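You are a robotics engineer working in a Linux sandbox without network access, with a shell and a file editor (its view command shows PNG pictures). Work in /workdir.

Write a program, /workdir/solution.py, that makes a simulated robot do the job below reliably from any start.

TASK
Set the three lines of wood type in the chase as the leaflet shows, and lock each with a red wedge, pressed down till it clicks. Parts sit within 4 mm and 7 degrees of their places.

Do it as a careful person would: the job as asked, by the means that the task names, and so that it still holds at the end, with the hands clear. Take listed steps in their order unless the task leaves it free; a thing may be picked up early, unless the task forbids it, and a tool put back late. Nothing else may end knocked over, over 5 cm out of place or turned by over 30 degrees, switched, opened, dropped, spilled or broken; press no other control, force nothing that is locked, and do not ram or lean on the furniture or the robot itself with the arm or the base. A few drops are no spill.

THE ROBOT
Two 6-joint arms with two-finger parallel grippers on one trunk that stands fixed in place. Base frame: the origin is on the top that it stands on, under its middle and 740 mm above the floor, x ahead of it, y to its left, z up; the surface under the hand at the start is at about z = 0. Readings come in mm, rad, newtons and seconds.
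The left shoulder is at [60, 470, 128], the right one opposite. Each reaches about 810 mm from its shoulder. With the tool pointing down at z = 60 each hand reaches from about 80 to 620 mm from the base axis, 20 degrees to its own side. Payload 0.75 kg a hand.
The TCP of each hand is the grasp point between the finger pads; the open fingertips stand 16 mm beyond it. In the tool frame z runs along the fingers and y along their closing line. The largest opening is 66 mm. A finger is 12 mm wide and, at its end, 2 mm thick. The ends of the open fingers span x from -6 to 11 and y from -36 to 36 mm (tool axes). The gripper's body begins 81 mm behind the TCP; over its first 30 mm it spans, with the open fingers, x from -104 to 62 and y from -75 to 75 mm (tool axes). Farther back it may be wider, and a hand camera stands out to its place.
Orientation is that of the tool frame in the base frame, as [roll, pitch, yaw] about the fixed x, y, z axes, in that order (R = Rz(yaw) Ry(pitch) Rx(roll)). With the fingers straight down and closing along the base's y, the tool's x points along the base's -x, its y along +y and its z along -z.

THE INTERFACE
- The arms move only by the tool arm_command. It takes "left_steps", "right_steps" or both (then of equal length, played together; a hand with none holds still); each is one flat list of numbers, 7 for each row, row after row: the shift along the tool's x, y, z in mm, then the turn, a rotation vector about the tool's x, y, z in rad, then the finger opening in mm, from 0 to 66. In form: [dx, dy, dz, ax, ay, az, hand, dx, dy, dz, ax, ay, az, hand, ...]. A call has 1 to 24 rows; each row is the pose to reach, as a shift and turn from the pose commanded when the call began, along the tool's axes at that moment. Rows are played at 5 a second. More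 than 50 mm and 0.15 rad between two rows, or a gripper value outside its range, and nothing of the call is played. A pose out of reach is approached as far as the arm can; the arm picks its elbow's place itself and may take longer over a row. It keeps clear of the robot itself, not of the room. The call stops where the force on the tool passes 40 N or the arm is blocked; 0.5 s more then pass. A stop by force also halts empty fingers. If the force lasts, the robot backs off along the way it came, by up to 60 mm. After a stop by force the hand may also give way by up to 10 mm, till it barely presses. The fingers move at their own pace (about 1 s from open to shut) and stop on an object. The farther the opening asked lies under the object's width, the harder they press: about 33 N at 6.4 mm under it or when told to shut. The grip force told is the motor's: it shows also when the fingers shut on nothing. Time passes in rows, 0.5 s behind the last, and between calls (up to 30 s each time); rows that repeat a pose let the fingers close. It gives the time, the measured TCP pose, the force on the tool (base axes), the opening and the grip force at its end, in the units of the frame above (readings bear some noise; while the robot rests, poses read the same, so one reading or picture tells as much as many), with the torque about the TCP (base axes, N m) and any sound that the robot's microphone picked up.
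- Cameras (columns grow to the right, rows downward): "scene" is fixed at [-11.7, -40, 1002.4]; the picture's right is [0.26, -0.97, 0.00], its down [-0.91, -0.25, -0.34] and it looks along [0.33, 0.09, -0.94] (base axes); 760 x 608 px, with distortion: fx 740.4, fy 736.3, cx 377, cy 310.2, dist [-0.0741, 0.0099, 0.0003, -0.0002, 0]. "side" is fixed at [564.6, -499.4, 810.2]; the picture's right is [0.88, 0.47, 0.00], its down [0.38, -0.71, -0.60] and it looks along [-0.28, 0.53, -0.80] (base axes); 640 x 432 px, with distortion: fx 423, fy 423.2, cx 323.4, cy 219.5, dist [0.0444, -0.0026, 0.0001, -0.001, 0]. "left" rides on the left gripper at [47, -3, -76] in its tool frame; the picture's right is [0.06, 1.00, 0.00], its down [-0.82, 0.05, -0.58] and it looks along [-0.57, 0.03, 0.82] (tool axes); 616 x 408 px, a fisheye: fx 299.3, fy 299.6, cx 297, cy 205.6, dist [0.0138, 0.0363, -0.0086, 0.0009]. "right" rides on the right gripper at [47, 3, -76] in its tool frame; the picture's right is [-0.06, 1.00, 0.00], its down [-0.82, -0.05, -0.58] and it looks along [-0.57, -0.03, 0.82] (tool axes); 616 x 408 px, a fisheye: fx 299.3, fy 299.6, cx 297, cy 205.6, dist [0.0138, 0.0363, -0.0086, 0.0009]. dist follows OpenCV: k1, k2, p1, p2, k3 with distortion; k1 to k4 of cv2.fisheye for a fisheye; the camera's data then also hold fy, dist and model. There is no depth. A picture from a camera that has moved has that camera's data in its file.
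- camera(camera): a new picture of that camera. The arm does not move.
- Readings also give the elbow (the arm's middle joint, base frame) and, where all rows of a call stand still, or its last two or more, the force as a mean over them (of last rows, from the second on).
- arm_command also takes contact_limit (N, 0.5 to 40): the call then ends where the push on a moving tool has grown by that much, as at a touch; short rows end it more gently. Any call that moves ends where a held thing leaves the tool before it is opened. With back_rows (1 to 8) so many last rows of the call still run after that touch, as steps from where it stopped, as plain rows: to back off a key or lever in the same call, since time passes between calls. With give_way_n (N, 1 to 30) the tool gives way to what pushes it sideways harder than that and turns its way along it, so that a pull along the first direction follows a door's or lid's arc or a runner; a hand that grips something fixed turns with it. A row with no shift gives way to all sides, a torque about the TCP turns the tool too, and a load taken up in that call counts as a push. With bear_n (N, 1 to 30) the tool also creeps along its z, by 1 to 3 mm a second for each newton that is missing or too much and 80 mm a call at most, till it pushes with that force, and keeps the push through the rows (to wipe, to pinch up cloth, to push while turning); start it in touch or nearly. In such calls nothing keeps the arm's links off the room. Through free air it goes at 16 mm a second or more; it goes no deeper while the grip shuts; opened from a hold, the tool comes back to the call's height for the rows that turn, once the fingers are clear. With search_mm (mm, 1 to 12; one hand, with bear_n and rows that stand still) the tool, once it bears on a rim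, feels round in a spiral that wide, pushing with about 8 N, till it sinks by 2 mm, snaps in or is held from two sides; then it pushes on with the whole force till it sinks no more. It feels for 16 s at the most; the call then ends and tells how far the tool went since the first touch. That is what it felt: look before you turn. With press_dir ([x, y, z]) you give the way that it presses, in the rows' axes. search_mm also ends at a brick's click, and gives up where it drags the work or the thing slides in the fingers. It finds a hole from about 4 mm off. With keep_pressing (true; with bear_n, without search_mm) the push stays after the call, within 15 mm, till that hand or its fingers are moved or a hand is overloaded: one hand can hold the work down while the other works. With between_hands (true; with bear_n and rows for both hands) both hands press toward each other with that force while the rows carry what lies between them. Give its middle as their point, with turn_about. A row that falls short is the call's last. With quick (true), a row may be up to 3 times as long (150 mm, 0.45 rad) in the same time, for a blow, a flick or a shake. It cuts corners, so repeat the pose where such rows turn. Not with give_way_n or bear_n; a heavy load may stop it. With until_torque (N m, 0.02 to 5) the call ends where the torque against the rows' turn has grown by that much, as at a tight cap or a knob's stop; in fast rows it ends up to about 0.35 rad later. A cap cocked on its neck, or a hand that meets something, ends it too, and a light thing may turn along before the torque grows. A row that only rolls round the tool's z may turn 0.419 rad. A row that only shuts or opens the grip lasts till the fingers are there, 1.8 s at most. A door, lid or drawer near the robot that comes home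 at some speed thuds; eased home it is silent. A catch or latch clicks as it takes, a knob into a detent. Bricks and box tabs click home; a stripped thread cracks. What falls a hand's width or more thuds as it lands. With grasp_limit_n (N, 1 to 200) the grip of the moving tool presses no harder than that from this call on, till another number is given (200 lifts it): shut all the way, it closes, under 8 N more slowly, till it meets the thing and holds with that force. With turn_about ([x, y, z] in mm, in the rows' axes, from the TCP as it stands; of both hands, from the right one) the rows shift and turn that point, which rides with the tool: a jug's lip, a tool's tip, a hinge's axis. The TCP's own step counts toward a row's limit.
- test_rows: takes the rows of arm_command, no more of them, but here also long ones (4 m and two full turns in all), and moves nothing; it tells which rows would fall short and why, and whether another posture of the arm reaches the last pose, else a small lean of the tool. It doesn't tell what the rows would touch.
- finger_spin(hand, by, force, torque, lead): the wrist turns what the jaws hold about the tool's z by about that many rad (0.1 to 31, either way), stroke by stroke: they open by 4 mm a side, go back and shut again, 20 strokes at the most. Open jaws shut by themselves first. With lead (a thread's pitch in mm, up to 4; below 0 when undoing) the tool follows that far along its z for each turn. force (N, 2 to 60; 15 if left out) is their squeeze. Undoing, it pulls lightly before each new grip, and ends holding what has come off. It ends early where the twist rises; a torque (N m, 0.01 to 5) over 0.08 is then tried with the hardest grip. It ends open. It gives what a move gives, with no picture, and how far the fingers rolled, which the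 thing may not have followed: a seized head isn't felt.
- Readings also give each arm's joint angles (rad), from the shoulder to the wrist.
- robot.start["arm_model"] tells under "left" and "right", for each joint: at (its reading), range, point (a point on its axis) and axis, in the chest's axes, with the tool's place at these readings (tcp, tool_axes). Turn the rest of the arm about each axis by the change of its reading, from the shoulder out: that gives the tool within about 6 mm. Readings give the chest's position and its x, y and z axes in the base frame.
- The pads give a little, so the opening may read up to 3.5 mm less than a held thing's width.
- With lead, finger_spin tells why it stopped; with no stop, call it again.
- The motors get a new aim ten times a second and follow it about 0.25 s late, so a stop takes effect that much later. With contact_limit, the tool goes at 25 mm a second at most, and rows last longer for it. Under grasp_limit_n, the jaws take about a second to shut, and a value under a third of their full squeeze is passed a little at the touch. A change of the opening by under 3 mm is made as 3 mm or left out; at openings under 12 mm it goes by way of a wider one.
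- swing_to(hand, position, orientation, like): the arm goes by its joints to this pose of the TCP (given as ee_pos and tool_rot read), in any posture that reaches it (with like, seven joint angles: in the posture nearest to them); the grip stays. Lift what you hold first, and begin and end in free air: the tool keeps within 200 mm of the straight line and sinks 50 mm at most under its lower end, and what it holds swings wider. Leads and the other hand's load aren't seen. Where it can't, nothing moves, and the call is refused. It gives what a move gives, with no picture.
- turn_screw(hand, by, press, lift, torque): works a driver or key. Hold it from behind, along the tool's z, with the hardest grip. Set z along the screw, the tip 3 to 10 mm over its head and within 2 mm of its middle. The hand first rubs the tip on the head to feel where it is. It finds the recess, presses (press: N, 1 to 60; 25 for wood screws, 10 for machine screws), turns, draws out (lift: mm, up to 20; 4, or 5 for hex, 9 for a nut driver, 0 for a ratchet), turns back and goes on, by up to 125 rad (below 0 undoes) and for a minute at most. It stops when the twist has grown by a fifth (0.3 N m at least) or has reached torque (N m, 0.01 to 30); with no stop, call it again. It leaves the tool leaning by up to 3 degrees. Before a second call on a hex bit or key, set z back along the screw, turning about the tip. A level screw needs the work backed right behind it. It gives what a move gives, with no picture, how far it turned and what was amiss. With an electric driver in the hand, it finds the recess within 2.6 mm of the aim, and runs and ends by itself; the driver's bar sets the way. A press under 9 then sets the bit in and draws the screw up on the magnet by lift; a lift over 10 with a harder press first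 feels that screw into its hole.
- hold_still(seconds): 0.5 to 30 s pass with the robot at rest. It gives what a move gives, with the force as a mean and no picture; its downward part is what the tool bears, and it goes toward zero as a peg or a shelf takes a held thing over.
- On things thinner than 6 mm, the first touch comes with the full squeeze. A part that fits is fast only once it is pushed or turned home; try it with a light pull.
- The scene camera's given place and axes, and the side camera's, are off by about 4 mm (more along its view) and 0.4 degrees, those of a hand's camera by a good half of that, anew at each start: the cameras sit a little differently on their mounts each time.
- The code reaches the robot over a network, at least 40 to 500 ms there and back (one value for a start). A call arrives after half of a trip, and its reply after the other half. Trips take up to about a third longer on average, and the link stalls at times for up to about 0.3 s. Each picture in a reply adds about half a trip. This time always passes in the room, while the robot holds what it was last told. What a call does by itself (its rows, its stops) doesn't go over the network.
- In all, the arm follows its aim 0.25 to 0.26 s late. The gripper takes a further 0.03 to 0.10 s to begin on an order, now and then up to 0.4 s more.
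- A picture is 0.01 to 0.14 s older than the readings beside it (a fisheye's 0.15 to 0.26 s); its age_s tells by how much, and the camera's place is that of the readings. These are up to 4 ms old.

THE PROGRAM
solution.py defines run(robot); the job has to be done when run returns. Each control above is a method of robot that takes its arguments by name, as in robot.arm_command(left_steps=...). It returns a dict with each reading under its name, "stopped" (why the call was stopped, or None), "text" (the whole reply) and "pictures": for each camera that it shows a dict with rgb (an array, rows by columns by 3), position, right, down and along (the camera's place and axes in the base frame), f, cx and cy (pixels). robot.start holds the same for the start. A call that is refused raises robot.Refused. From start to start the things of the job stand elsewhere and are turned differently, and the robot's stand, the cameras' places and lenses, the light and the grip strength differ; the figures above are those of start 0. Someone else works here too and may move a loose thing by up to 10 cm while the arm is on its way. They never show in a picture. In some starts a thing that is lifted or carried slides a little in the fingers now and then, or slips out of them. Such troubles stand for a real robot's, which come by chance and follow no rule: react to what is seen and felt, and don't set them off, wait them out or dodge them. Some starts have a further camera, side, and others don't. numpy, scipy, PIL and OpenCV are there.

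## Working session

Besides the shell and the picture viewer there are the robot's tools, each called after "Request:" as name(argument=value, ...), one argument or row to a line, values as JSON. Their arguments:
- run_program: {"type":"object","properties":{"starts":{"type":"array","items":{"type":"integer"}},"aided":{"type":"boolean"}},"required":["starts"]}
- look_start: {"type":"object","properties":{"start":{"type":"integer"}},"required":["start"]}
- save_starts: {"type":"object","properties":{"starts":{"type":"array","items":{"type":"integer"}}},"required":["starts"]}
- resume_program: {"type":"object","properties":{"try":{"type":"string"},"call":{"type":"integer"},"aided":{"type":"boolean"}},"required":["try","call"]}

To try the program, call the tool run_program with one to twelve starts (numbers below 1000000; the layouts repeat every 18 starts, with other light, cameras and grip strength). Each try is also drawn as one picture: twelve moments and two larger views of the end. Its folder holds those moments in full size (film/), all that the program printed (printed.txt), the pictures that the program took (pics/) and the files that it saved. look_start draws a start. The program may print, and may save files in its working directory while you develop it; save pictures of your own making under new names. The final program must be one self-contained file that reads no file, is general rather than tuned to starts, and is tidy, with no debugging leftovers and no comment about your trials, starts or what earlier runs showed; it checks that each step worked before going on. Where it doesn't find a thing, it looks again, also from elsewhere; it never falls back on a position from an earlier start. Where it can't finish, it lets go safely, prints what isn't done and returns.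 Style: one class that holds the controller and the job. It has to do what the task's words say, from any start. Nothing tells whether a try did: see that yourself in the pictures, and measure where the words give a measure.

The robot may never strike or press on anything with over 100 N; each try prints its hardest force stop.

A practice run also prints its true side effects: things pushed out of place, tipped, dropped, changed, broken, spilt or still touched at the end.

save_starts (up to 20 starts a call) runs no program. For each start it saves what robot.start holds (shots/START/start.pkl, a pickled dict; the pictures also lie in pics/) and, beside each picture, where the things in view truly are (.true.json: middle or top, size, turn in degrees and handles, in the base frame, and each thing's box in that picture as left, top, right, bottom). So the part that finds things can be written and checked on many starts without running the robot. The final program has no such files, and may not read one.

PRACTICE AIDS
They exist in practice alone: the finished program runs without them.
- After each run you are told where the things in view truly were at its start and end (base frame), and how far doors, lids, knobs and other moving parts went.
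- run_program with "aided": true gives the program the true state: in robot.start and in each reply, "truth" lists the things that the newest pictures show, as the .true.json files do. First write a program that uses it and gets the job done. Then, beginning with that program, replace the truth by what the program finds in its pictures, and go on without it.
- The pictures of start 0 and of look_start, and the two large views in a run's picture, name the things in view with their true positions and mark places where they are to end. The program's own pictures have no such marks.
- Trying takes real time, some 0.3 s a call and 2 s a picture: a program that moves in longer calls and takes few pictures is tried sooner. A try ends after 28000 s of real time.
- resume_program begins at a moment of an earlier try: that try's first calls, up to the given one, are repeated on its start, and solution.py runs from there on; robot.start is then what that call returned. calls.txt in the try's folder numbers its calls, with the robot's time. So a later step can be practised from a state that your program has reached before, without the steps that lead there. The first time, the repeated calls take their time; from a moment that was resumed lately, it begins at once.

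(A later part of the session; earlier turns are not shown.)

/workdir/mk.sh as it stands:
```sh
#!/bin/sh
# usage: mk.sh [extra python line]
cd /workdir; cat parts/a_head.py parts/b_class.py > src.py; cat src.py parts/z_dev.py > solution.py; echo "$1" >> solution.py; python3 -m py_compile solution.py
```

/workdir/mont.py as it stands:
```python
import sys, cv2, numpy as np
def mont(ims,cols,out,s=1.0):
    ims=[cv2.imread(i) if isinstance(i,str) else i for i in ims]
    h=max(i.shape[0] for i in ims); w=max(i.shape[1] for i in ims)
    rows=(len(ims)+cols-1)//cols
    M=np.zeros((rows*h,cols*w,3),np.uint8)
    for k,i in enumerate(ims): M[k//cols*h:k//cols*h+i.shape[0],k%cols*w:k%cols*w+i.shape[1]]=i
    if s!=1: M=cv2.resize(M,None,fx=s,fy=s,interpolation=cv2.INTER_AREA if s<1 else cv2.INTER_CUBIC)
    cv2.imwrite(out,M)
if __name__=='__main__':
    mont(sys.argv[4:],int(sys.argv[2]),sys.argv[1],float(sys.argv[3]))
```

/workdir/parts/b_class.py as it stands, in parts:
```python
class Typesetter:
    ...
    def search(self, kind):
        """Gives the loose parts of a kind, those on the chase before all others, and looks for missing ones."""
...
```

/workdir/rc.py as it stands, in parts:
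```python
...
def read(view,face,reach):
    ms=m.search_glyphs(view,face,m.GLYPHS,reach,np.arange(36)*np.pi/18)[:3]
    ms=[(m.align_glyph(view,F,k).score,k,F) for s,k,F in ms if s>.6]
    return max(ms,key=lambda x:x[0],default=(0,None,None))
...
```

```bash
cd /workdir && sed -n 861,1300p parts/b_class.py
```

```text
        """Where along its channel the type set before a slot ends."""
        if slot.before is None:
            return HALF_LENGTH
        return self.between(self.chase, slot.before.part)[X, 3] - size_of(slot.before.kind)[X] / 2

    def insert(self, arm, slot, goal):
        """Lowers the held part into its channel a little short of the slot, and slides it home."""
        part, wedge = arm.held, slot.kind == "wedge"
        turned = spin(Z, 0 if goal[:3, X] @ self.place(self.chase)[:3, X] > 0 else np.pi)

        def tool_at(back, height):
            return self.tool_for(arm, self.place(self.chase) @ shift(-back, 0, height) @ slot.frame @ turned)

        def short():
            if wedge:
                return slot.frame[X, 3] - (self.free_end(slot) - HALF_LENGTH) / 2
            return max(slot.frame[X, 3] + size_of(slot.kind)[X] / 2 - self.free_end(slot), 0) + 3.5

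        self.attempt = arm, tool_at(0, 0)
        self.travel(arm, tool_at(short(), SKYLINE + 4))
        self.loosen(part, self.IN_HAND)
        if not self.look_at_chase(arm):
            self.follow_chase(arm)
            self.check_reach(arm, tool_at(0, 0), part)
            self.travel(arm, tool_at(short(), SKYLINE + 4))
            self.look_at_chase(arm)
        if not self.find_in_hand(arm):
            raise RuntimeError(f"the {part.kind} sits askew in the fingers")
        ready = SKYLINE - 4 if wedge else WALL - FLOOR + 3
        self.lower(arm, tool_at(short(), SKYLINE - 1), tool_at(short(), ready + 4))
        self.loosen(part, 0.2 * self.IN_HAND)
        self.look(arm)
        self.move(arm, tool_at(short(), ready))
        self.correct(arm, tool_at(short(), ready), (1.8, 1.2, 3))
        self.clicked = False
        if wedge:
            self.move(arm, tool_at(short(), 3), step=3.5, touching=True)
            self.push_home(arm, tool_at(short(), 0))
        else:
            self.lower(arm, tool_at(short(), 2), step=3.5, touching=True)
            for push in (2, 4, 6):
                self.move(arm, tool_at(-push, 1), step=2, touching=True)
                if self.between(self.chase, part)[X, 3] > slot.frame[X, 3] - 1.2:
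                    break
        slot.part = part
        self.loosen(self.chase, self.LOOSE)
        for other in self.slots:
            if other.line == slot.line and other.part and other is not slot:
                self.loosen(other.part, np.array([0.7, 0.2, 0, 0, 0, 0.01]))
        level = max(underside(part.kind, self.place(part)), FLOOR) if wedge and not self.clicked else FLOOR
        part.tracked = not (wedge and self.clicked)
        self.let_go(arm, self.chase, level, (2, 1, 1.5, 0.02, 0.02, 0.03))

    def push_home(self, arm, tool):
        """Pushes down from a pose, ever harder, till a wedge clicks."""
        joints = self.solver(arm)
        for depth in range(0, 22, 2):
            if self.clicked or arm.force[Z] > 32:
                return
            self.drive(arm, [joints(raised(tool, -depth))], touching=True)

    def sits_well(self, slot):
        """Whether the last picture shows a slot's block in its place."""
        offset = inv(slot.frame) @ self.between(self.chase, slot.part)
        if slot.kind == "flower" and offset[X, X] < 0:
            offset = offset @ spin(Z, np.pi)
        return slot.part.sighted and (abs(twist_of(offset)) < (3.5, 2.5, 2.5, 0.1, 0.1, 0.1)).all()

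    # ------------------------------------------------------------------------------------ the job

    def fixed_view(self, name):
        return make_view(self.robot.camera(camera=name)["pictures"][name])

    def overviews(self):
        """Pictures of the table's middle from one camera after another."""
        self.park_arms()
        for name in ("scene", "side"):
            if name in self.robot.start["pictures"]:
                yield self.fixed_view(name)
        for arm in self.arms:
            if self.view_from(arm, (320, 0, 0), 300):
                yield self.take_picture(arm)

    def spot_chase(self):
        """Looks for the chase all over the table. Gives its rough pose and how unsure that is."""
        for view in self.overviews():
            score, frame = search_chase(view, inv(view.stated) @ shift(300, 0, 8), 180, np.arange(90) * np.pi / 45)
            if score > 0.6:
                frame, doubt = view.stated @ frame, 25 if view.fisheye else 7
                return flat(*frame[:2, 3], 0, heading(frame)), (doubt, doubt, 0, 0, 0, 0.04)
        raise RuntimeError("the chase was not found")

    def calibrate(self, arm):
        """Looks at the chase in several postures, which shows the arm's errors if the chase stays in place."""
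        frame, sigma = self.spot_chase()
        if are_apart(frame, self.chase.base, sigma[X]):
            self.restart(self.chase, None, frame, sigma)
        before, middle, good = (self.state.copy(), self.cov.copy()), self.place(self.chase)[:3, 3], 0
        ahead, arm.finger_looks = np.arctan2(*(middle - arm.stand.base[:3, 3])[[Y, X]]), 0
        self.take_picture(arm)
        try:
            for distance, turn in self.CALIBRATION_VIEWS:
                if good < 5 and self.view_from(arm, middle, distance, ahead + turn + np.array([-0.3, 0, 0.3]), 0.27):
                    self.look(arm, sweep=64)
                    good += self.chase.sighted
            if good < 2 or are_apart(frame, self.spot_chase()[0], sigma[X]):
                raise RuntimeError(f"the chase did not stay in view of the {arm.name} camera")
        except RuntimeError:
            self.state, self.cov = before
            raise
        arm.calibrated = True

    @staticmethod
    def tour(arm, offset=0, yaws=np.array([0, -0.4, 0.4])):
        """Views that cover the table on an arm's side."""
        rows = np.arange(190, 540, 80) + offset
        return [Record(arm=arm, point=(x, (y + offset) * arm.side, SKYLINE), yaws=yaws, slant=0.2, near=False)
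                for x, y in [(x, 140) for x in rows] + [(x, 370) for x in rows[::-1]]]

    def tour_round(self, point):
        """Views of a place and what lies round it: from above, and then aslant from all sides."""
        views, turns = [], np.arange(12) * np.pi / 6
        for offset in ((0, 0), (70, 0), (-70, 0), (0, 80), (0, -80)):
            views.append((np.r_[point[:2] + offset, SKYLINE], turns, 0.2))
        for distance, turn in itertools.product((0, 60), turns[[0, 3, 6, 9, 1, 4, 7, 10]]):
            views.append((apply(flat(*point[:2], 15, turn), (0, distance, 0)), turn + np.array([0, -0.3, 0.3]), 0.75))
        return [Record(arm=self.nearest_arm(point), point=point, yaws=yaws, slant=slant, near=True)
                for point, yaws, slant in views]

    def survey(self, kind=None):
        """Takes the views that are due: those near a lost part while one is missing, others while all are."""
        wanted = sum(slot.kind == kind and slot.part is None for slot in self.slots)
        while self.views and len(self.loose(kind)) < (wanted if self.views[0].near else 1):
            view = self.views.pop(0)
            if self.view_from(view.arm, view.point, 230, view.yaws, view.slant):
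                self.look(view.arm, fallen=kind if view.near else None)

    def loose(self, kind):
        return [part for part in self.parts if part.kind == kind and part.parent is None]

    def nearest_arm(self, point):
        return min(self.arms, key=lambda arm: norm(point - arm.stand.base[:3, 3]))

    def search(self, kind):
        """Gives the loose parts of a kind, those on the chase before all others, and looks for missing ones."""
        if kind in self.lost_at:
            self.views = self.tour_round(self.lost_at.pop(kind)) + [view for view in self.views if not view.near]
        self.survey(kind)
        parts = self.loose(kind)
        if not parts:
            raise LookupError(f"no {kind} was found")
        return [part for part in parts if self.is_in_chase(self.place(part)[:3, 3], 15)] or parts

    def inspect(self, wedge):
        """Looks at a wedge from its ends and sides till it is plain which way up it is."""
        wedge.outlines, wedge.tracked = [], False
        for turn in (0.5, 0, 1.5, 1, 0.25, 1.25):
            frame = self.place(wedge)
            arm, yaw = self.nearest_arm(frame[:3, 3]), heading(frame) + turn * np.pi
            if not self.view_from(arm, frame[:3, 3], 165, yaw + np.array([0, -0.25, 0.25]), 0.55):
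                continue
            self.look(arm)
            if not any(part is wedge for part in self.parts):
                break
            if wedge.outlines:
                fits = fit_wedge(wedge.outlines, frame[:3, 3], heading(frame), self.levels_at(frame[:3, 3]))
                best = fits[0][1]
                rival = next((misfit for misfit, other in fits if other[:3, Z] @ best[:3, Z] < 0.5), np.inf)
                if self.is_in_chase(best[:3, 3]):
                    self.restart(wedge, None, best, 0.4 * self.FALLEN)
                else:
                    self.restart(wedge, None, resting("wedge", best, self.level_under("wedge", best)),
                                 (3, 3, 1, 0.01, 0.01, 0.04))
                if len(wedge.outlines) > 1 and rival - fits[0][0] > 0.3 / len(wedge.outlines):
                    wedge.tracked = True
                    return
        self.forget(wedge)
        raise RuntimeError("a wedge could not be made out")

    def advance(self, slot):
        """Carries a part one step nearer to sitting in a slot."""
        self.empty_hands()
        for other in reversed(self.slots):
            if other.part and other.line == slot.line and other.frame[X, 3] < slot.frame[X, 3]:
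                return self.take_out(other)
        parts = [slot.part] if slot.part else self.search(slot.kind)
        if slot.kind == "wedge" and not slot.part:
            goal = (self.place(self.chase) @ slot.frame)[:3, 3]
            parts.sort(key=lambda part: (not part.tracked, part.seen < 2, norm(self.place(part)[:3, 3] - goal)))
            parts = parts[:1]
            if not parts[0].tracked:
                self.inspect(parts[0])
        plans = [(self.plan(part, slot), part) for part in parts]
        plan, part = min(plans, key=lambda pair: pair[0].total + 3 * (pair[1].seen < 2) if pair[0] else np.inf)
        if plan is None:
            raise RuntimeError(f"no arm can take the {slot.kind} to its place")
        self.pick(plan.arm, part, plan.grip)
        slot.part = None
        if plan.slot is None:
            self.put_down(plan.arm, plan.goal)
        else:
            self.insert(plan.arm, slot, plan.goal)
            if slot.kind == "wedge" and not self.clicked:
                self.press(plan.arm, part)
            slot.done = self.clicked if slot.kind == "wedge" else self.sits_well(slot)
            if not slot.done:
                raise RuntimeError(f"the {slot.kind} did not come to sit in its place")

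    def take_out(self, slot):
        """Stands a slot's part aside, to make room in its line."""
        part, solvers, obstacles = slot.part, [self.solver(arm) for arm in self.arms], self.obstacles(slot.part)
        carries = [self.best_carry(part.kind, self.place(part), goal, solvers, obstacles)
                   for goal in self.stands(part, EYE)]
        carry = min(filter(None, carries), key=lambda carry: carry.cost, default=None)
        if carry is None:
            raise RuntimeError(f"there is no room to stand the {part.kind} aside")
        self.pick(carry.arm, part, carry.grip)
        slot.part, slot.done = None, False
        self.put_down(carry.arm, carry.goal)

    def press(self, arm, wedge):
        """Presses a wedge down with the fingertips."""
        top = flat(*apply(self.place(wedge), (0, 0, WEDGE[Z] / 2)), heading(self.place(self.chase)))
        joints = self.solver(arm)
        goal = min((top @ spin(Y, lean) @ spin(Z, flip) @ spin(Y, np.pi) @ shift(-PAD, 0, -TIP)
                    for lean in (0, -0.15, 0.15, -0.3, 0.3, -0.5, 0.5) for flip in (0, np.pi)),
                   key=lambda tool: self.effort(joints, tool, 15) + abs(joints(tool) - arm.links.q).max())
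        self.set_fingers(arm, 14)
        self.move(arm, raised(goal, 5))
        self.correct(arm, raised(goal, 4), (1.5, 2, 2.5))
        self.push_home(arm, goal)
        self.move(arm, raised(goal, 15))
        self.set_fingers(arm, 42)
        self.loosen(wedge, (1, 0.3, 4, 0.02, 0.05, 0.02))
        self.look(arm)

    def persist(self, step, is_done, tries):
        """Repeats a step till it is done, and remembers the poses at which it failed."""
        trouble = None
        for _ in range(tries):
            try:
                self.attempt = None
                if not is_done():
                    step()
            except (RuntimeError, LinAlgError) as error:
                trouble = error
                if self.attempt:
                    self.attempt[0].failed.append(self.attempt[1])
        if not is_done():
            raise trouble or RuntimeError("the steps lead nowhere")

    def fill(self, slot):
        """Works on a slot till its part sits in it."""
        self.views = [view for offset, turn in ((-40, 1.2), (20, 0), (0, -1.2)) for arm in self.arms
                      for view in self.tour(arm, offset, np.array([0, -0.4, 0.4]) - turn * arm.side)]
        self.persist(lambda: self.advance(slot), lambda: slot.done, 20)

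    def audit(self, slots):
        """Looks over the chase. A slot whose block is not seen in its place counts as open again."""
        unseen = [slot for slot in slots if slot.kind != "wedge"]
        for slot in unseen:
            self.loosen(slot.part, self.LOOSE)
        for turn in (0, 1, 0.5, 1.5, 0.25, 1.25):
            if unseen:
                point = np.mean([self.place(slot.part)[:3, 3] for slot in unseen], axis=0)
                yaws = heading(self.place(self.chase)) + np.pi * (turn + 0.5) + np.array([0, -0.4, 0.4])
                if any(self.view_from(arm, point, 185, yaws, 0.45) and self.look_at_chase(arm)
                       for arm in sorted(self.arms, key=lambda arm: arm.parked)):
                    unseen = [slot for slot in unseen if not self.sits_well(slot)]
        for slot in unseen:
            slot.done = False

    def complete(self, slots):
        for _ in range(3):
            for slot in slots:
                self.fill(slot)
            self.audit(slots)
            if all(slot.done for slot in slots):
                return
        raise RuntimeError("the parts do not stay in their places")

    def empty_hands(self):
        """Stands what a failed step has left in a hand on a free spot, the same way up as it was found."""
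        for arm in self.arms:
            if arm.held:
                joints, goals = self.solver(arm), self.stands(arm.held, arm.source)
                goals += [] if self.is_in_chase(arm.source[:3, 3]) and goals else [arm.source]
                costs = [self.effort(joints, tool, 38) + self.mistrust(arm, tool)
                         for tool in (self.tool_for(arm, goal) for goal in goals)]
                self.put_down(arm, goals[int(np.argmin(costs))])

    def park_arms(self):
        for arm in self.arms:
            self.persist(lambda: self.park(arm), lambda: arm.parked, 3)

    def prepare(self):
        """Finds the leaflet, the chase and the parts, and calibrates the arms."""
        self.park_arms()
        view = self.fixed_view("scene")
        self.leaflet_y = search_leaflet(view)
        self.map_free_spots(view)
        for arm in self.arms:
            self.persist(lambda: self.calibrate(arm), lambda: arm.calibrated, 4)
            self.views = self.tour(arm)
            self.persist(self.survey, lambda: not self.views, 4)
        self.map_board_spots()

    def let_all_go(self):
        self.persist(self.empty_hands, lambda: not any(arm.held for arm in self.arms), 8)

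    def set_type(self):
        self.prepare()
        self.complete([slot for slot in self.slots if slot.kind != "wedge"])
        self.complete(self.slots)

    def run(self):
        for stage in (self.set_type, self.let_all_go, self.park_arms):
            try:
                stage()
            except (RuntimeError, LookupError, LinAlgError, self.robot.Refused) as error:
                print("Stopped:", error)
        for slot in self.slots:
            if not slot.done:
                print(f"Not done: the {slot.kind} of line {slot.line}.")


def run(robot):
    Typesetter(robot).run()
```

```bash
cd /workdir && grep -n "" runs/020_start150/dev.txt | sed -n '/FAULT drop E/,$p' | head -70; cat pc.py | head -20; ls runs/020_start150/pics | tail -5; ls runs/020_start150/film
```

```text
247:[259 507s]   FAULT drop E
248:[260 512s]    !! INJECTED drop []
249:[260 512s]    forget E [409. 217.  71.]
250:[260 512s]    XX swing the E slipped out of the fingers
251:[260 512s]   lost [409. 217.  71.]
252:[262 516s]     travel l [407. 221. 180.] err [ 1.8  1.2 -2.5]
253:[263 516s]     look l  AEw miss: dtool [ 0.   0.2 -0.2 -0.  -0.   0. ] 
254:[264 522s]     travel l [477. 221. 180.] err [ 3.6 -1.6 -7.3]
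255:[265 522s]     look l  FA miss: dtool [-0.1  0.1 -0.2 -0.1 -0.1  0. ] 
256:[266 530s]     travel l [339. 221. 180.] err [-0.9 -0.7  0.4]
257:[267 530s]     look l chase AEw miss: dtool [ 0.1  0.   0.4 -0.1 -0.   0.1] 
258:[268 535s]     travel l [407. 301. 180.] err [1.  1.5 0.2]
259:[269 535s]     look l  FAw miss: dtool [ 0.2  0.  -0.2 -0.   0.   0. ] 
260:[270 540s]     travel l [407. 141. 180.] err [-1.1 -0.2  0.5]
261:[271 540s]     look l chase TAE miss: dtool [ 0.6 -0.1 -0.2 -0.  -0.1 -0.1] 
262:[272 545s]     travel l [304. 188. 108.] err [ 0.1 -0.8 -0.5]
263:[273 545s]     look l chase UTAE miss: dtool [-0.3  0.1 -0.7 -0.1  0.1  0. ] 
264:[274 550s]     travel l [374. 114. 108.] err [ 1.8 -0.2 -0.7]
265:[275 550s]     look l chase AEw miss: dtool [ 0.5  0.1 -0.2  0.1 -0.1  0. ] 
266:[278 564s]     travel l [514. 246. 108.] err [ 0.3 -0.2 -2.3]
267:[279 564s]     look l  AE miss: dtool [-0.2 -0.2 -0.2  0.  -0.1 -0. ] 
268:[280 572s]     travel l [444. 320. 108.] err [-0.9  0.9  0.5]
269:[281 572s]     look l  AEw miss: dtool [-0.2 -0.  -0.2 -0.   0.  -0. ] 
270:[283 582s]     travel l [302. 196. 108.] err [-0.8  1.1  0.8]
271:[284 582s]     look l chase UTAE miss: dtool [-0.2  0.1 -0.6 -0.1  0.1  0.1] 
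272:[286 589s]     travel l [430. 110. 108.] err [-1.2 -0.1 -0.9]
273:[287 589s]     look l chase fULlGAERw miss: dtool [ 0.2  0.  -0.4  0.  -0.2 -0.1] 
274:[290 602s]     travel l [485. 295. 108.] err [-0.5 -1.5 -0.9]
275:[291 602s]     look l  AEw miss:w dtool [-0.2 -0.  -0.2  0.   0.   0. ] 
276:[292 610s]     travel l [388. 324. 108.] err [ 0.7 -0.3  0.2]
277:[293 610s]     look l  FAEw miss: dtool [ 0.1 -0.   0.  -0.1 -0.  -0. ] 
278:[294 620s]     travel l [306. 312. 108.] err [ 0.5 -0.6 -0.1]
279:[295 620s]     look l  FTAww miss: dtool [-0.1  0.  -0.  -0.1 -0.   0.1] 
280:[297 629s]     travel l [314. 114. 108.] err [-1.8  0.1 -0.6]
281:[298 629s]     look l chase TE miss: dtool [ 0.3 -0.1  0.2 -0.1 -0.1 -0.1] 
282:[301 642s]     travel l [514. 186. 108.] err [-0.5 -1.  -3.9]
283:[302 642s]     look l chase E miss: dtool [-0.9 -0.1 -0.1 -0.1 -0.1  0.3] 
284:[303 652s]     travel l [504. 320. 108.] err [-3.1  1.1 -0.6]
285:[304 652s]     look l  Aw miss: dtool [-0.2  0.  -0.2 -0.  -0.  -0. ] 
286:[306 665s]     travel l [272. 248. 108.] err [-0.4 -1.6  1.4]
287:[307 665s]     look l chase UFTAEw miss: dtool [-0.   0.4 -0.2  0.1  0.2  0.1] 
288:[309 673s]     travel l [378.  80. 108.] err [-1.2 -0.2 -0.5]
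289:[310 673s]     look l chase EfAUTLlGTAER miss: dtool [ 0.5  0.3  0.1  0.1 -0.2 -0. ] 
290:[313 686s]     travel l [515. 243. 108.] err [-1.5 -0.4 -1.5]
291:[314 686s]     look l  Ew miss: dtool [ 0.   0.1 -0.1 -0.   0.1  0. ] 
292:[315 693s]     travel l [440. 354. 108.] err [-0.2  1.  -0.5]
293:[316 693s]     look l  FAw miss: dtool [ 0.4 -0.  -0.2 -0.1  0.1 -0. ] 
294:[316 693s]   pick left E [360. 211.  17.] up 1.0 lean 0
295:[317 702s]     travel l [359. 208.  58.] err [1.8 0.6 0. ]
296:[318 702s]     look l  UE miss: dtool [-0.1 -0.1 -0.3 -0.   0.  -0. ] 
297:[319 705s]     move  err [ 0.7 -1.3 -0.4] F [ 0.8 -0.8  3.6] w 42.5
298:[320 706s]   held w 28.8 [-0.3  0.   0.6 -0.  -0.1 -0. ]
299:[322 713s]     travel l [306.  67.  66.] err [ 1.1 -0.5 -1.4]
300:[323 713s]     look l chase fLGE miss: dtool [ 0.5  0.6 -0.5  0.   0.2 -0.1] ('hand', array([-0. ,  0. ,  0.2, -0.3,  0.8,  0.2]))
301:[324 715s]     move  err [ 0.2 -0.7 -1.5] F [ 0.8 -2.6  2.7] w 28.8
302:[325 715s]     look l chase fLGE miss: dtool [ 0.2  0.  -0.1  0.2  0.2 -0. ] ('hand', array([-0.1, -0. ,  0.2, -0.2,  0.4,  0. ]))
303:[326 717s]     move  err [ 0.6 -0.5 -2.6] F [ 0.4 -0.1  2.6] w 28.8
304:[327 718s]     move T err [ 0.3 -0.3  0.1] F [ 1.  -2.5  2.5] w 28.8
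305:[328 720s]     move T err [-2.  -0.5 -0.1] F [ 8.  -9.5 -2.1] w 28.8
306:[331 723s]     move  err [ 1.4 -1.1 -0.9] F [ 0.1  0.3 -4. ] w 37.8
307:[332 723s]     look l chase fULGE miss: dtool [-0.3  0.4  0.9 -0.  -0.1 -0. ] 
308:[332 723s]   placed E [-0.4 -0.3 -0.3  0.4  0.7  0. ] True chase [259.   67.3] 179.7
309:[332 723s] FILL 3 C
310:[332 723s]   pick right C [ 365. -331.   18.] up 1.0 lean 0
311:[334 734s]     travel l [200. 430. 250.] err [0.7 0.7 0.3]
312:[336 740s]     travel r [ 365. -334.   58.] err [-0.6 -1.3  0.1]
313:[337 740s]     look r  EC miss: dtool [-0.2  0.4  0.4 -0.   0.  -0.1] 
314:[338 743s]     move  err [-0.8  1.   1.3] F [0.8 0.  2.6] w 41.8
315:[339 744s]   held w 28.8 [ 0.6  0.  -0.  -0.   0.2  0. ]
316:[339 744s]   put_down [274. -54.  12.] up 1.0 lean 0
"""python3 pc.py RUN ids: small crops of the program's pictures"""
import sys,cv2,glob
from mont import mont
from replay import picfiles
F=picfiles(glob.glob(f'runs/{sys.argv[1]}*')[0]); ims=[]
for i in sys.argv[2:]:
    i=min(F,key=lambda k:abs(k-int(i))); im=cv2.imread(F[i])[:260,70:540].copy(); cv2.putText(im,'%d'%i,(5,20),0,.7,(0,255,255),2); ims.append(im)
mont(ims,2 if len(ims)<5 else 3,'tmp/a.png')
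651_left.png
653_left.json
653_left.png
655_left.json
655_left.png
00_0s.png
01_31s.png
02_90s.png
03_133s.png
04_192s.png
05_313s.png
06_432s.png
07_665s.png
08_781s.png
09_915s.png
10_1130s.png
11_1295s.png
```

```bash
cd /workdir && grep -E "FAULT|XX|lost|fallen|forget" runs/020_start157/dev.txt | head -40; cat parts/z_dev.py | head -130
```

```text
[121 294s]    forget wedge [315. 186.  13.]
[132 314s]   FAULT drop R
[133 318s]    forget R [470. 188.  71.]
[133 318s]    XX swing the R slipped out of the fingers
[133 318s]   lost [470. 188.  71.]
[144 345s]    forget wedge [264. 185.  21.]
[144 345s]   fallen R [449.9 168.   20.9] [0.9 0.  0.3] R [450.  176.5  19.1]
[168 402s]    forget leaf [294. 380.  17.]
[168 402s]    XX pick the leaf is not where it was
[168 402s]   lost [294. 380.  17.]
[170 407s]   fallen leaf [303.1 314.4  25.3] [0. 0. 1.] leaf [301.7 316.3  19.8]
[172 415s]    forget wedge [313. 186.  11.]
[262 604s]   FAULT drop E
[263 608s]    forget E [ 450. -184.  111.]
[263 608s]    XX swing the E slipped out of the fingers
[263 608s]   lost [ 450. -184.  111.]
[299 714s]   fallen E [419.3  18.9  14. ] [-1.  0.  0.] E [430.2  26.5  10.7]
[340 812s]    forget wedge [317. 191.   9.]
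[345 824s]    forget wedge [268. 188.  12.]
[426 1020s]    forget E [430.  26.  11.]
[426 1020s]    XX pick the E is not where it was
[426 1020s]   lost [430.  26.  11.]
[447 1090s]   fallen E [415.5  19.8  17.5] [-1.   0.3 -0. ] E [429.1  25.6  12.4]
[449 1098s]    XX pick the E is not where it was


# ================================ development wrapper ================================
import pickle as _pk, time as _tm, traceback as _tb
np.set_printoptions(precision=1, suppress=True, linewidth=220)
DEV = Record(log=[], truth=None, t=0, n=0, job=None, stop_after=99, verbose=True, lines=[], echo=False, drop=None, picks=0, faults={}, rng=None)
class _Rec:
    def __init__(s, robot):
        s.r = robot; s.start = robot.start; s.Refused = robot.Refused; s.keep('start', {}, robot.start)
    def keep(s, name, k, r):
        c = dict(r); c['pictures'] = {n: {a: b for a, b in p.items() if a != 'rgb'} for n, p in (r.get('pictures') or {}).items()}
        DEV.log.append((name, k, c)); DEV.n = len(DEV.log) - 1
        if r.get('truth'): DEV.truth = r['truth']
        DEV.t = r.get('time', DEV.t)
        if name == 'arm_command':
            DEV.last = r
            extra = [l for l in r['text'].split('\n') if not l.startswith(('left_', 'right_', 'time', 'chest', 'left joints', 'right joints', 'stops so far', 'stopped in'))]
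            if r['stopped'] or extra: say('   !!', r['stopped'], extra)
    def __getattr__(s, name):
        def f(**k):
            fall = name == 'arm_command' and DEV.drop is not None and any(a.held for a in DEV.job.arms)
            if fall:
                key = list(k)[0]; rows = np.reshape(k[key], (-1, 7)); fall = DEV.drop <= min(len(rows), 17)
                if fall:
                    last = rows[DEV.drop - 1]; k = {key: np.r_[rows[:DEV.drop], [last + (0, 0, 0, 0, 0, 0, 22)] * 3, [last] * 3].ravel().tolist()}; DEV.drop = None
                else: DEV.drop = max(DEV.drop - len(rows), 1)
            r = getattr(s.r, name)(**k)
            if fall: r['stopped'] = 'INJECTED drop'
            s.keep(name, k, r); return r
        return f
def say(*a):
    DEV.lines.append(' '.join(['[%d %.0fs]' % (DEV.n, DEV.t)] + [str(x) for x in a]))
    if DEV.echo: print(DEV.lines[-1])
def _deg(t): return np.r_[t[:3], np.degrees(t[3:])]
def _wrap(name, before=None, after=None):
    f = getattr(Typesetter, name)
    def g(self, *a, **k):
        if before: before(self, *a, **k)
        try: r = f(self, *a, **k)
        except RuntimeError as e:
            if not getattr(e, 'told', 0): say('   XX', name, e); e.told = 1
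            raise
        if after: after(self, r, *a, **k)
        return r
    setattr(Typesetter, name, g)
def _truth(job):
    if not DEV.truth: return
    ch = [t for t in DEV.truth if 'chase' in t['name']]
    if not ch: return
    G = flat(*ch[0]['centre'][:2], 0, np.radians(ch[0]['yaw'])) @ inv(job.place(job.chase)); out = []
    for p in job.parts:
        F = G @ job.place(p); ts = [t for t in DEV.truth if (' %s ' % p.kind.lower()) in ' ' + t['name'] and norm(F[:3, 3] - t['centre']) < 25]
        out.append('%s%s%s' % (p.kind, (np.r_[F[:3, 3] - ts[0]['centre'], (np.degrees(heading(F)) - ts[0]['yaw'] + 90) % 180 - 90]) if ts else '@' + str(F[:3, 3].round()), '%d%s' % (p.seen, 'L' * p.levelled)))
    say('map', ' '.join(out))
def _after_move(self, r, arm, *goals, **k):
    if DEV.verbose: say('    move', 'T' * k.get('touching', 0), 'err', -self.tip_error(arm, goals[-1]), 'F', np.array(DEV.last[arm.name + '_ft_force']), 'w', arm.width)
def _before_look(self, arm, *a, **k):
    DEV.pre = (self.place(arm.tool), self.between(arm.tool, self.chase), self.between(arm.tool, arm.held) if arm.held else None)
def _after_look(self, view, arm, *a, **k):
    if not DEV.verbose: return
    d = _deg(twist_of(DEV.pre[1] @ self.between(self.chase, arm.tool)))
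    say('    look', arm.name[0], 'chase' * bool(self.chase.sighted), ''.join(p.kind[0] for p in self.parts if p.sighted), 'miss:' + ''.join(p.kind[0] for p in self.parts if getattr(p, 'expected', 0) and not p.sighted), 'dtool', d,
        ('hand', _deg(twist_of(inv(DEV.pre[2]) @ self.between(arm.tool, arm.held)))) if arm.held else '')
def _after_insert(self, r, arm, slot, goal):
    o = inv(slot.frame) @ self.between(self.chase, slot.part)
    if o[0, 0] < 0: o = o @ spin(Z, np.pi)
    say('  placed', slot.kind, _deg(twist_of(o)), slot.part.sighted, 'chase', self.place(self.chase)[:2, 3], round(np.degrees(heading(self.place(self.chase))), 1))
def _before_fill(self, slot):
    if sum(s.done for s in self.slots) >= DEV.stop_after: raise RuntimeError('dev stop')
    if not slot.done: say('FILL', slot.line, slot.kind)
def _lean(F): return round(np.degrees(np.arccos(min(1, -F[2, 2]))))
_wrap('move', after=_after_move); _wrap('look', _before_look, _after_look); _wrap('insert', after=_after_insert)
_wrap('fill', _before_fill); _wrap('advance'); _wrap('map_board_spots', after=lambda s, r, *a, **k: (_truth(s), say('parts', ' '.join(sorted(p.kind for p in s.parts)), 'leaflet', s.leaflet_y)))
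_wrap('swing', after=lambda s, r, arm, goal, *a: DEV.verbose and say('    travel', arm.name[0], goal[:3, 3].round(), 'err', -s.tip_error(arm, goal)))
_wrap('pick', lambda s, arm, part, grip: say('  pick', arm.name, part.kind, s.place(part)[:3, 3].round(), 'up %.1f' % s.place(part)[2, 2], 'lean', _lean(s.place(part) @ grip)),
      lambda s, r, arm, part, grip: say('  held w', arm.width, _deg(twist_of(inv(grip) @ s.between(part, arm.tool)))))
_wrap('put_down', lambda s, arm, goal: say('  put_down', goal[:3, 3].round(), 'up %.1f' % goal[2, 2], 'lean', _lean(s.tool_for(arm, goal))))
_wrap('audit', lambda s, slots: say('AUDIT'), lambda s, r, slots: say('audited', [x.kind for x in slots if not x.done], ' '.join('%s%s' % (x.kind, s.between(s.chase, x.part)[:3, 3] - x.frame[:3, 3]) for x in slots if x.part)))
_wrap('push_home', after=lambda s, r, arm, tool: say('  pushed', s.clicked, 'F', arm.force, 'err', -s.tip_error(arm, tool)))
_wrap('follow_chase', lambda s, arm: say('  follow_chase')); _wrap('lower')
_wrap('tour_round', lambda s, p: say('  lost', p.round())); _wrap('add_block', after=lambda s, r, v, c, kind, face, sigma: sigma is not s.STANDING and say('  fallen', kind, face[:3, 3], face[2, :3], s.parts[-1].kind, s.place(s.parts[-1])[:3, 3]))
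_wrap('forget', lambda s, p: p.seen > 1 and say('   forget', p.kind, s.place(p)[:3, 3].round()))
_wrap('inspect', after=lambda s, r, w: say('  inspected', s.place(w)[:3, 3], 'z', s.place(w)[:3, 2], len(w.outlines)))
_wrap('calibrate', after=lambda s, r, arm: say('calibrated', arm.name, 'fingers', arm.finger_looks, 'mount', s.state[arm.camera.index][:3], 'off', s.state[arm.links.index][:6] * 1e3))
def _jolt(size):
    a = DEV.rng.uniform(0, 6.3); return flat(size * np.cos(a), size * np.sin(a), 0, DEV.rng.uniform(-.2, .2))
def _fault(s, r, arm, part, grip):
    DEV.picks += 1; f = DEV.faults.get(DEV.picks)
    if part.kind == 'wedge': DEV.wedges = getattr(DEV, 'wedges', 0) + 1; f = DEV.faults.get(-DEV.wedges)
    if f: say('  FAULT', f, part.kind)
    if f == 'drop': DEV.drop = int(DEV.rng.integers(3, 30))
    if f == 'chase': j = _jolt(DEV.rng.uniform(8, 90)); s.chase.base = s.chase.base @ j; say('   by', j[:2, 3], heading(j) * 57)
    if f == 'slide': part.base = part.base @ nudge(DEV.rng.uniform(-1, 1, 6) * (5, 0, 4, 0, .3, 0))
    if f == 'tray':
        ps = [p for p in s.parts if p.parent is None and s.place(p)[1, 3] * arm.side > 0]
        if ps:
            c = shift(*np.mean([s.place(p)[:3, 3] for p in ps], 0)); j = _jolt(DEV.rng.uniform(15, 90)); say('   by', j[:2, 3], heading(j) * 57)
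            for p in ps: p.base = c @ j @ inv(c) @ p.base
_wrap('pick', after=_fault)
def old_patch(job):
    if hasattr(job.chase, 'kind'): del job.chase.kind
    for a in job.arms: a.trust = .25; a.force = np.zeros(3)
    job.clicked = False
    import base64, zlib
    job.spots += list(SPOTS)
def run(robot):
    t0 = _tm.process_time(); DEV.rng = np.random.default_rng(int(abs(sum(robot.start['left_ee_pos'])) * 10) + globals().get('SEED', 0))
    try:
        if 'RESUME' in globals():
            import base64, zlib
            DEV.job = Typesetter.__new__(Typesetter); vars(DEV.job).update(_pk.loads(zlib.decompress(base64.b64decode(RESUME)))); DEV.job.robot = _Rec(robot); DEV.job.prepare = lambda: None
            if 'patch' in globals(): patch(DEV.job)
        else: DEV.job = Typesetter(_Rec(robot))
        DEV.job.run()
    except Exception:
        print(_tb.format_exc())
    if DEV.job and DEV.job.chase: _truth(DEV.job)
    say('END done', sum(s.done for s in DEV.job.slots), 'cpu %.0f' % (_tm.process_time() - t0))
    print(DEV.lines[-1], 'troubles', sum(' XX ' in l for l in DEV.lines))
    if type(robot).__name__ not in ('Fake', 'F'): _pk.dump(DEV.log, open('log.pkl', 'wb')); open('dev.txt', 'w').write('\n'.join(DEV.lines) + '\n')
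```

```bash
cd /workdir && python3 pc.py 020_start150 263 267 269 293 295 316
```

```text
(no output)
```

View /workdir/tmp/a.png

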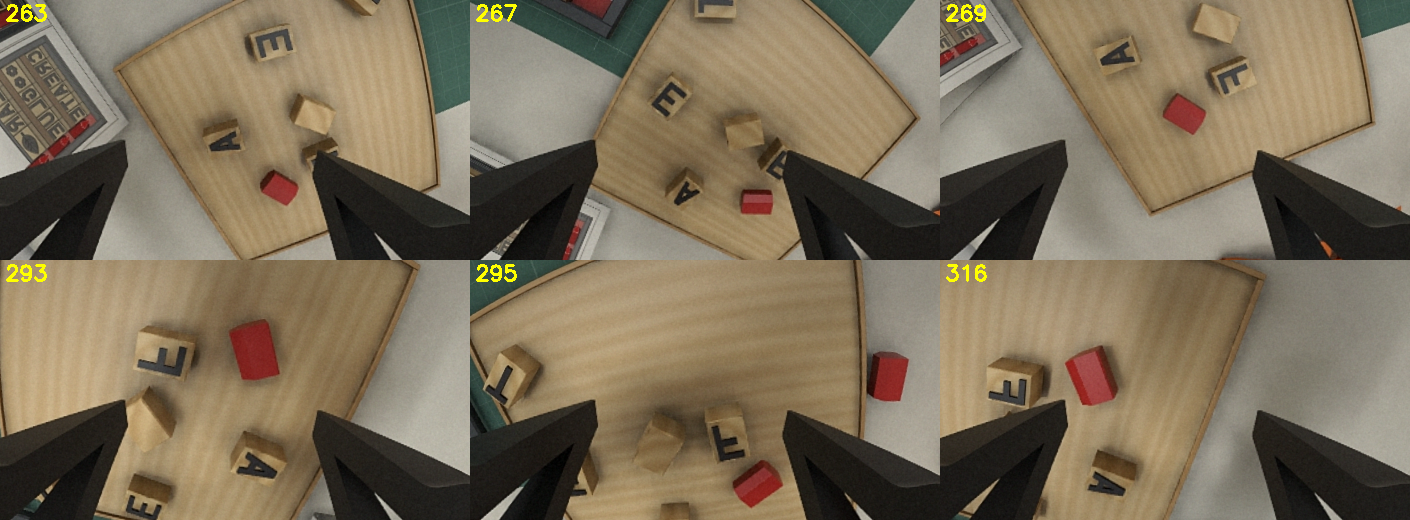

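```bash
cd /workdir && grep -n "" runs/020_start157/dev.txt | sed -n '/\[42[0-9] /,$p' | head -60; python3 pc.py 020_start157 299 424 426 447 449 451
```

```text
403:[420 1002s]     move  err [ 0.2  0.3 -0.2] F [-0.8  0.3 -4.2] w 37.8
404:[421 1002s]     look r chase RUAECTERl miss: dtool [-0.  -0.3 -0.2  0.1 -0.   0.1] 
405:[421 1002s]   placed T [-0.8  0.4 -0.1  0.4  0.5 -0.2] True chase [310.8  31.9] 53.8
406:[421 1002s] FILL 3 E
407:[421 1002s]   pick left E [430.  26.  11.] up 0.0 lean 0
408:[423 1010s]     travel r [ 200. -430.  250.] err [ 0.  -1.7  0.7]
409:[425 1020s]     travel l [424.  22.  58.] err [ 0.4 -0.7 -0.8]
410:[426 1020s]     look l chase AT miss: dtool [ 0.5  0.9 -0.3 -0.3 -0.  -0.1] 
411:[426 1020s]    forget E [430.  26.  11.]
412:[426 1020s]    XX pick the E is not where it was
413:[426 1020s]   lost [430.  26.  11.]
414:[427 1024s]     travel l [392.  23. 175.] err [0.8 0.4 1.5]
415:[428 1024s]     look l chase RfUAECTELAGERl miss: dtool [-1.4  0.1  1.   0.2 -0.2  0.1] 
416:[430 1037s]     travel l [484.  59. 175.] err [-1.7 -0.5 -1. ]
417:[431 1037s]     look l chase AT miss: dtool [ 0.2 -0.8  0.6  0.   0.2 -0. ] 
418:[432 1043s]     travel l [363.  27. 180.] err [-0.4 -0.3 -0.4]
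419:[433 1043s]     look l chase PfUAECTLGER miss: dtool [-0.2 -0.3  1.1 -0.1  0.  -0. ] 
420:[434 1048s]     travel l [433. 107. 180.] err [-0.   0.  -0.5]
421:[435 1048s]     look l chase RfUAECLAGERl miss: dtool [-0.2  0.1 -0.1 -0.   0.1 -0. ] 
422:[436 1056s]     travel l [200. 430. 250.] err [ 0.6 -0.1 -0.3]
423:[437 1060s]     travel r [414. -87. 175.] err [ 1.   1.7 -1.1]
424:[438 1060s]     look r chase RUAETELGEl miss:A dtool [-0.3  0.2 -0.4  0.1  0.  -0. ] 
425:[439 1067s]     travel r [ 200. -430.  250.] err [ 0.4 -1.   0. ]
426:[440 1072s]     travel l [325.  62. 108.] err [ 0.4  2.1 -1.4]
427:[441 1072s]     look l chase wfUECETLAGERw miss: dtool [ 0.3 -0.1  0.5  0.  -0.2 -0.1] 
428:[443 1081s]     travel l [400. 133. 108.] err [ 1.9  0.5 -0.7]
429:[444 1081s]     look l  RCETAR miss: dtool [ 0.  -0.7  0.   0.   0.1 -0. ] 
430:[446 1090s]     travel l [321.   5. 108.] err [-0.3  0.5 -0.9]
431:[447 1090s]   fallen E [415.5  19.8  17.5] [-1.   0.3 -0. ] E [429.1  25.6  12.4]
432:[447 1090s]     look l chase RPUAECTETLAGERwE miss:w dtool [-0.2  0.3  0.5 -0.  -0.2 -0. ] 
433:[447 1090s]   pick left E [429.  26.  12.] up -0.0 lean 4
434:[448 1098s]     travel l [428.  26.  60.] err [ 0.7  0.6 -0.1]
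435:[449 1098s]     look l chase fCR miss: dtool [ 0.7 -0.2  0.7 -0.1  0.  -0.1] 
436:[449 1098s]    XX pick the E is not where it was
437:[450 1104s]     travel l [351. 104. 108.] err [0.3 0.2 0.9]
438:[451 1104s]     look l chase RfUECETAERl miss: dtool [ 0.4 -0.5  0.5 -0.1 -0.  -0.1] 
439:[452 1111s]     travel l [325. 122. 108.] err [-0.1  0.3 -0.4]
440:[453 1111s]     look l chase RUCEFTLAElw miss: dtool [ 0.2 -0.4 -0.4 -0.1  0.  -0.2] 
441:[455 1120s]     travel l [342. -53. 132.] err [ 1.2  0.6 -1.3]
442:[456 1120s]     look l chase PfUAECTETLAGR miss: dtool [-0.6  0.1  0.   0.2  0.1 -0.2] 
443:[458 1132s]     travel l [460. 133. 108.] err [-1.9  0.6 -2.5]
444:[459 1132s]     look l  RfETA miss: dtool [ 0.3 -0.5 -0.1  0.1  0.1 -0.1] 
445:[461 1141s]     travel l [291.  57. 108.] err [-0.4 -0.3  0.7]
446:[462 1141s]     look l chase RPfUECELAGERw miss: dtool [ 0.2  0.5  0.6  0.  -0.2 -0.1] 
447:[464 1150s]     travel l [200. 430. 250.] err [1.7 0.4 1.1]
448:[466 1158s]     travel r [ 405. -111.  108.] err [ 0.1  1.5 -0.5]
449:[467 1158s]     look r  wPUAECTLGR miss: dtool [-0.6  0.1 -0.1  0.1  0.2 -0.2] 
450:[469 1168s]     travel r [ 200. -430.  250.] err [-0.9  0.5 -0.5]
451:[470 1173s]     travel l [403. 134. 108.] err [ 0.5 -1.  -0.3]
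452:[471 1173s]     look l chase RfULAGl miss:E dtool [ 0.8  0.2 -1.1 -0.1  0.2 -0.1] 
453:[472 1180s]     travel l [200. 430. 250.] err [ 0.3  0.8 -1.5]
454:[474 1187s]     travel r [178. -75. 175.] err [ 0.9 -0.3 -1.2]
455:[475 1187s]     look r chase RUTLAGEl miss:A dtool [ 0.2 -0.3  0.1  0.1 -0.  -0.1] 
456:[476 1192s]     travel r [ 232. -102.  180.] err [-0.5 -0.4 -0.5]
457:[477 1192s]     look r chase wRUATLGE miss: dtool [ 0.4  0.1 -0.4 -0.1 -0.  -0. ] 
458:[478 1197s]     travel r [ 312. -102.  180.] err [-0.2  0.2 -1.2]
459:[479 1197s]     look r chase wPAECTR miss: dtool [ 0.1  0.1 -0.4  0.1 -0.  -0.1] 
460:[480 1201s]     travel r [ 392. -102.  180.] err [-0.3  0.6 -1.5]
461:[481 1201s]     look r chase RPUATLGEl miss:A dtool [-0.1  0.1 -0.5  0.   0.  -0. ] 
462:[482 1206s]     travel r [ 447. -128.  175.] err [-0.6  0.  -4.8]
```

View /workdir/tmp/a.png

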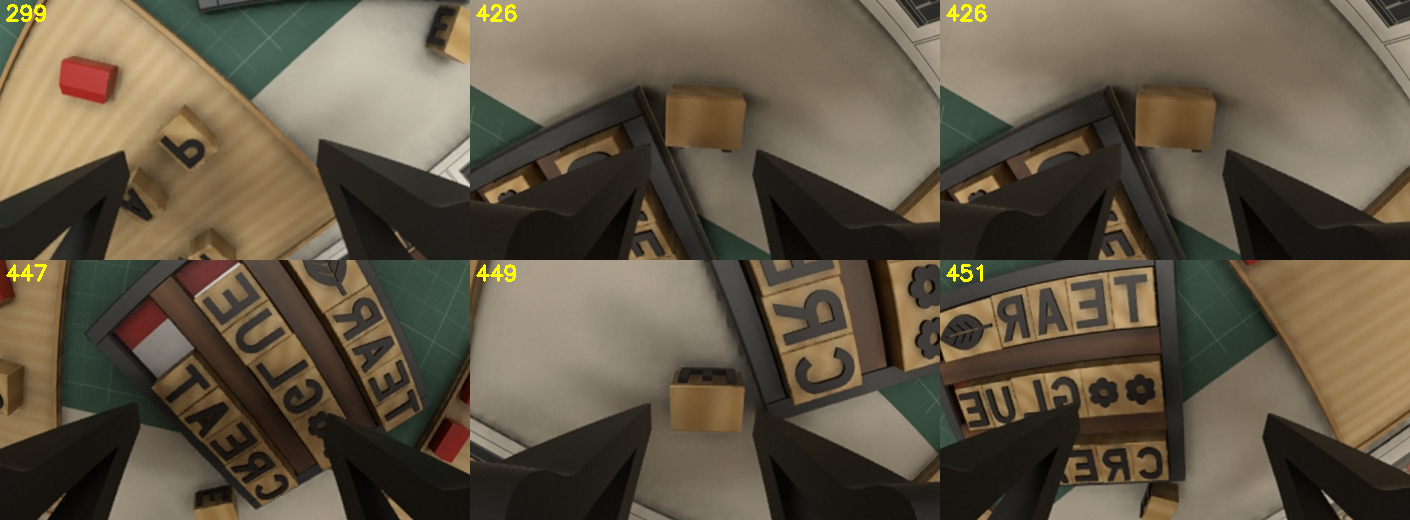

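```bash
cd /workdir && cat > tmp/slides.py <<'E'
import glob,re,numpy as np
tot=0
for f in sorted(glob.glob('runs/01[45689]_*/dev.txt')):
    big=[];n=0
    for l in open(f):
        m=re.search(r"'hand', array\(\[(.*?)\]",l)
        if m:
            v=np.array([float(x) for x in m.group(1).split(',')]);n+=1
            if abs(v[:3]).max()>2.0 or abs(v[3:]).max()>5: big.append((l.split(']')[0]+']',v.tolist()))
    tot+=n
    print(f.split('/')[1],n,big[:4], 'SLIP' if 'slipped' in open(f).read() else '')
print(tot)
E
python3 tmp/slides.py; cat res.sh; cat ed.py
```

```text
014_start114 58 [('[538 1217s]', [1.9, 0.0, -1.2, -0.0, -8.5, -0.0]), ('[596 1356s]', [1.8, 0.0, -1.2, -0.0, -7.1, 0.0])] 
014_start115 40 [('[378 812s]', [-0.7, 0.0, 2.1, -0.1, 2.1, 0.1]), ('[423 900s]', [2.0, -0.0, -1.1, 0.0, -7.9, 0.1])] 
014_start116 44 [('[427 825s]', [1.9, -0.0, -1.2, -0.0, -8.9, 0.0])] 
014_start118 43 [('[402 973s]', [2.3, -0.0, -1.5, -0.0, -11.0, -0.0])] 
014_start119 53 [('[433 1058s]', [1.6, 0.0, -1.2, -0.0, -7.7, -0.1]), ('[487 1197s]', [1.4, 0.0, -1.4, -0.1, -9.7, 0.0]), ('[542 1327s]', [1.8, 0.0, -1.2, -0.0, -7.3, 0.0])] 
014_start120 50 [('[449 945s]', [3.0, 0.0, -1.2, -0.1, -9.2, 0.4])] 
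015_start117 40 [('[336 809s]', [1.2, -0.7, -2.6, 0.8, 0.2, 0.4]), ('[445 1076s]', [2.1, -0.0, -1.3, -0.0, -8.6, -0.1])] 
015_start121 41 [('[427 956s]', [1.7, 0.0, -1.2, -0.0, -7.5, -0.0]), ('[471 1066s]', [2.2, -0.0, -0.9, -0.0, -7.6, -0.0])] 
015_start122 42 [('[468 961s]', [2.0, -0.0, -0.5, 0.0, -8.4, -0.0])] 
015_start123 41 [('[379 776s]', [-0.4, -0.0, 2.3, -0.0, 2.4, 0.0])] 
015_start124 14 [] 
015_start125 42 [('[466 961s]', [1.0, 0.0, 2.7, -0.1, -1.9, -0.1]), ('[515 1039s]', [1.3, 0.0, -1.4, -0.0, -8.3, 0.1])] 
015_start126 46 [('[376 854s]', [1.3, -0.8, -3.1, 0.3, 0.5, 0.2]), ('[481 1118s]', [1.8, 0.0, -1.4, 0.0, -9.8, -0.1])] 
015_start127 44 [('[422 1052s]', [0.5, 0.1, 2.5, -0.1, -5.5, -0.0]), ('[483 1194s]', [1.8, -0.0, -1.5, 0.0, -9.0, 0.0])] 
015_start130 43 [('[395 850s]', [2.0, -0.0, -1.1, -0.0, -9.3, 0.1]), ('[438 949s]', [1.8, -0.0, -1.4, -0.0, -9.1, -0.0])] 
015_start131 15 [('[151 367s]', [-0.5, 0.1, 2.7, -0.4, -2.1, 0.2])] 
016_start128 43 [] 
016_start129 44 [] 
016_start140 42 [('[498 961s]', [1.8, 0.0, -0.5, 0.0, -6.2, -0.2])] 
016_start142 40 [('[394 776s]', [2.0, -0.0, -1.5, -0.0, -8.8, 0.1]), ('[470 927s]', [-1.1, 0.0, -1.3, 0.1, 7.2, 0.3])] 
016_start144 47 [('[205 438s]', [0.5, -0.7, -3.6, 0.3, -2.3, -1.1]), ('[294 617s]', [1.2, 0.1, -2.1, 0.0, -3.9, -0.3]), ('[490 1074s]', [2.0, 0.0, -1.1, 0.0, -8.4, 0.0]), ('[571 1252s]', [1.5, 0.0, -1.1, -0.0, -6.5, 0.2])] 
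016_start149 73 [] 
018_start150 45 [('[473 934s]', [2.0, 0.0, -1.3, -0.0, -9.6, 0.1]), ('[527 1058s]', [1.7, 0.0, -1.5, 0.0, -8.1, -0.0])] 
018_start151 40 [('[332 713s]', [-1.1, -0.3, -2.5, 0.7, -0.0, 0.4]), ('[425 908s]', [2.0, -0.0, -1.2, 0.0, -9.5, -0.0])] 
018_start152 42 [('[426 860s]', [-0.2, 0.0, 2.1, -0.1, 4.7, 0.1]), ('[484 968s]', [1.7, 0.0, -1.2, -0.0, -7.3, 0.0])] 
018_start153 40 [('[429 874s]', [2.6, -0.0, -1.1, -0.0, -9.4, -0.0])] 
018_start154 43 [('[404 879s]', [1.3, -0.0, -1.5, 0.0, -8.3, -0.1])] 
018_start155 43 [('[388 811s]', [2.1, 0.0, -1.4, -0.0, -8.2, -0.1]), ('[441 930s]', [2.6, 0.0, -1.3, 0.0, -10.4, 0.1]), ('[498 1050s]', [2.0, 0.0, -1.3, -0.0, -8.3, 0.1])] 
018_start156 40 [('[399 971s]', [2.9, 0.0, -1.1, -0.0, -9.7, -0.0]), ('[481 1159s]', [-2.0, -0.0, -1.8, 0.0, 8.9, 0.1])] 
018_start157 41 [('[478 1114s]', [2.0, -0.0, -0.8, -0.0, -8.1, -0.0])] 
019_start158 43 [] 
019_start159 41 [('[125 266s]', [0.0, -0.7, -3.2, 0.6, -0.8, -0.3]), ('[463 912s]', [2.1, 0.0, -1.4, 0.0, -9.9, 0.1])] 
019_start160 40 [('[294 604s]', [-2.4, 0.2, -3.4, -0.3, 1.0, 0.2]), ('[394 806s]', [1.9, 0.0, -1.3, -0.0, -8.8, 0.0])] 
019_start161 44 [] 
019_start162 48 [('[430 967s]', [0.7, 0.5, -2.2, -0.1, 0.2, -0.0]), ('[529 1213s]', [2.2, 0.0, -1.0, 0.0, -8.7, 0.0]), ('[610 1397s]', [2.0, 0.0, -1.6, -0.1, -10.1, 0.1])] 
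019_start163 41 [] 
019_start164 43 [('[446 961s]', [2.0, -0.0, -1.1, 0.0, -10.7, -0.1])] 
019_start165 44 [('[538 1132s]', [2.2, 0.0, -1.4, -0.0, -9.8, -0.1])] 
019_start166 42 [('[493 993s]', [1.9, -0.0, -1.5, -0.0, -10.0, -0.1])] 
019_start167 43 [('[139 318s]', [-1.2, 0.2, -2.5, -0.5, 3.1, -0.9]), ('[396 851s]', [2.5, 0.0, -1.3, 0.0, -8.4, 0.0]), ('[456 983s]', [2.3, -0.0, -1.2, 0.0, -9.2, -0.1])] 
1708
#!/bin/sh
# res.sh RUN N [extra line]: solution.py that continues from checkpoint tmp/ck/RUN_N.pkl
cd /workdir; ./mk.sh "$3"; python3 -c "
import base64,zlib
print('RESUME=%r'%base64.b64encode(zlib.compress(open('tmp/ck/$1_$2.pkl','rb').read())))" >> solution.py; ls -la solution.py
def rep(path,*pairs):
    s=open(path).read()
    for a,b in zip(pairs[::2],pairs[1::2]):
        assert s.count(a)==1,(s.count(a),a); s=s.replace(a,b)
    open(path,'w').write(s)
A='/workdir/parts/a_head.py'; B='/workdir/parts/b_class.py'; D='/workdir/parts/z_dev.py'
def fn(path,name,new):
    """replace a function or method by name"""
    import re
    L=open(path).read().split('\n'); i=next(k for k,l in enumerate(L) if re.match(r'\s*def %s\('%name,l)); ind=len(L[i])-len(L[i].lstrip()); j=i+1
    while j<len(L) and (not L[j].strip() or len(L[j])-len(L[j].lstrip())>ind): j+=1
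    while not L[j-1].strip(): j-=1
    if L[i-1].strip().startswith('@'): i-=1
    L[i:j]=new.strip('\n').split('\n') if new.strip() else []
    if not new.strip():
        while i<len(L) and not L[i].strip(): del L[i]
    open(path,'w').write('\n'.join(L))
```

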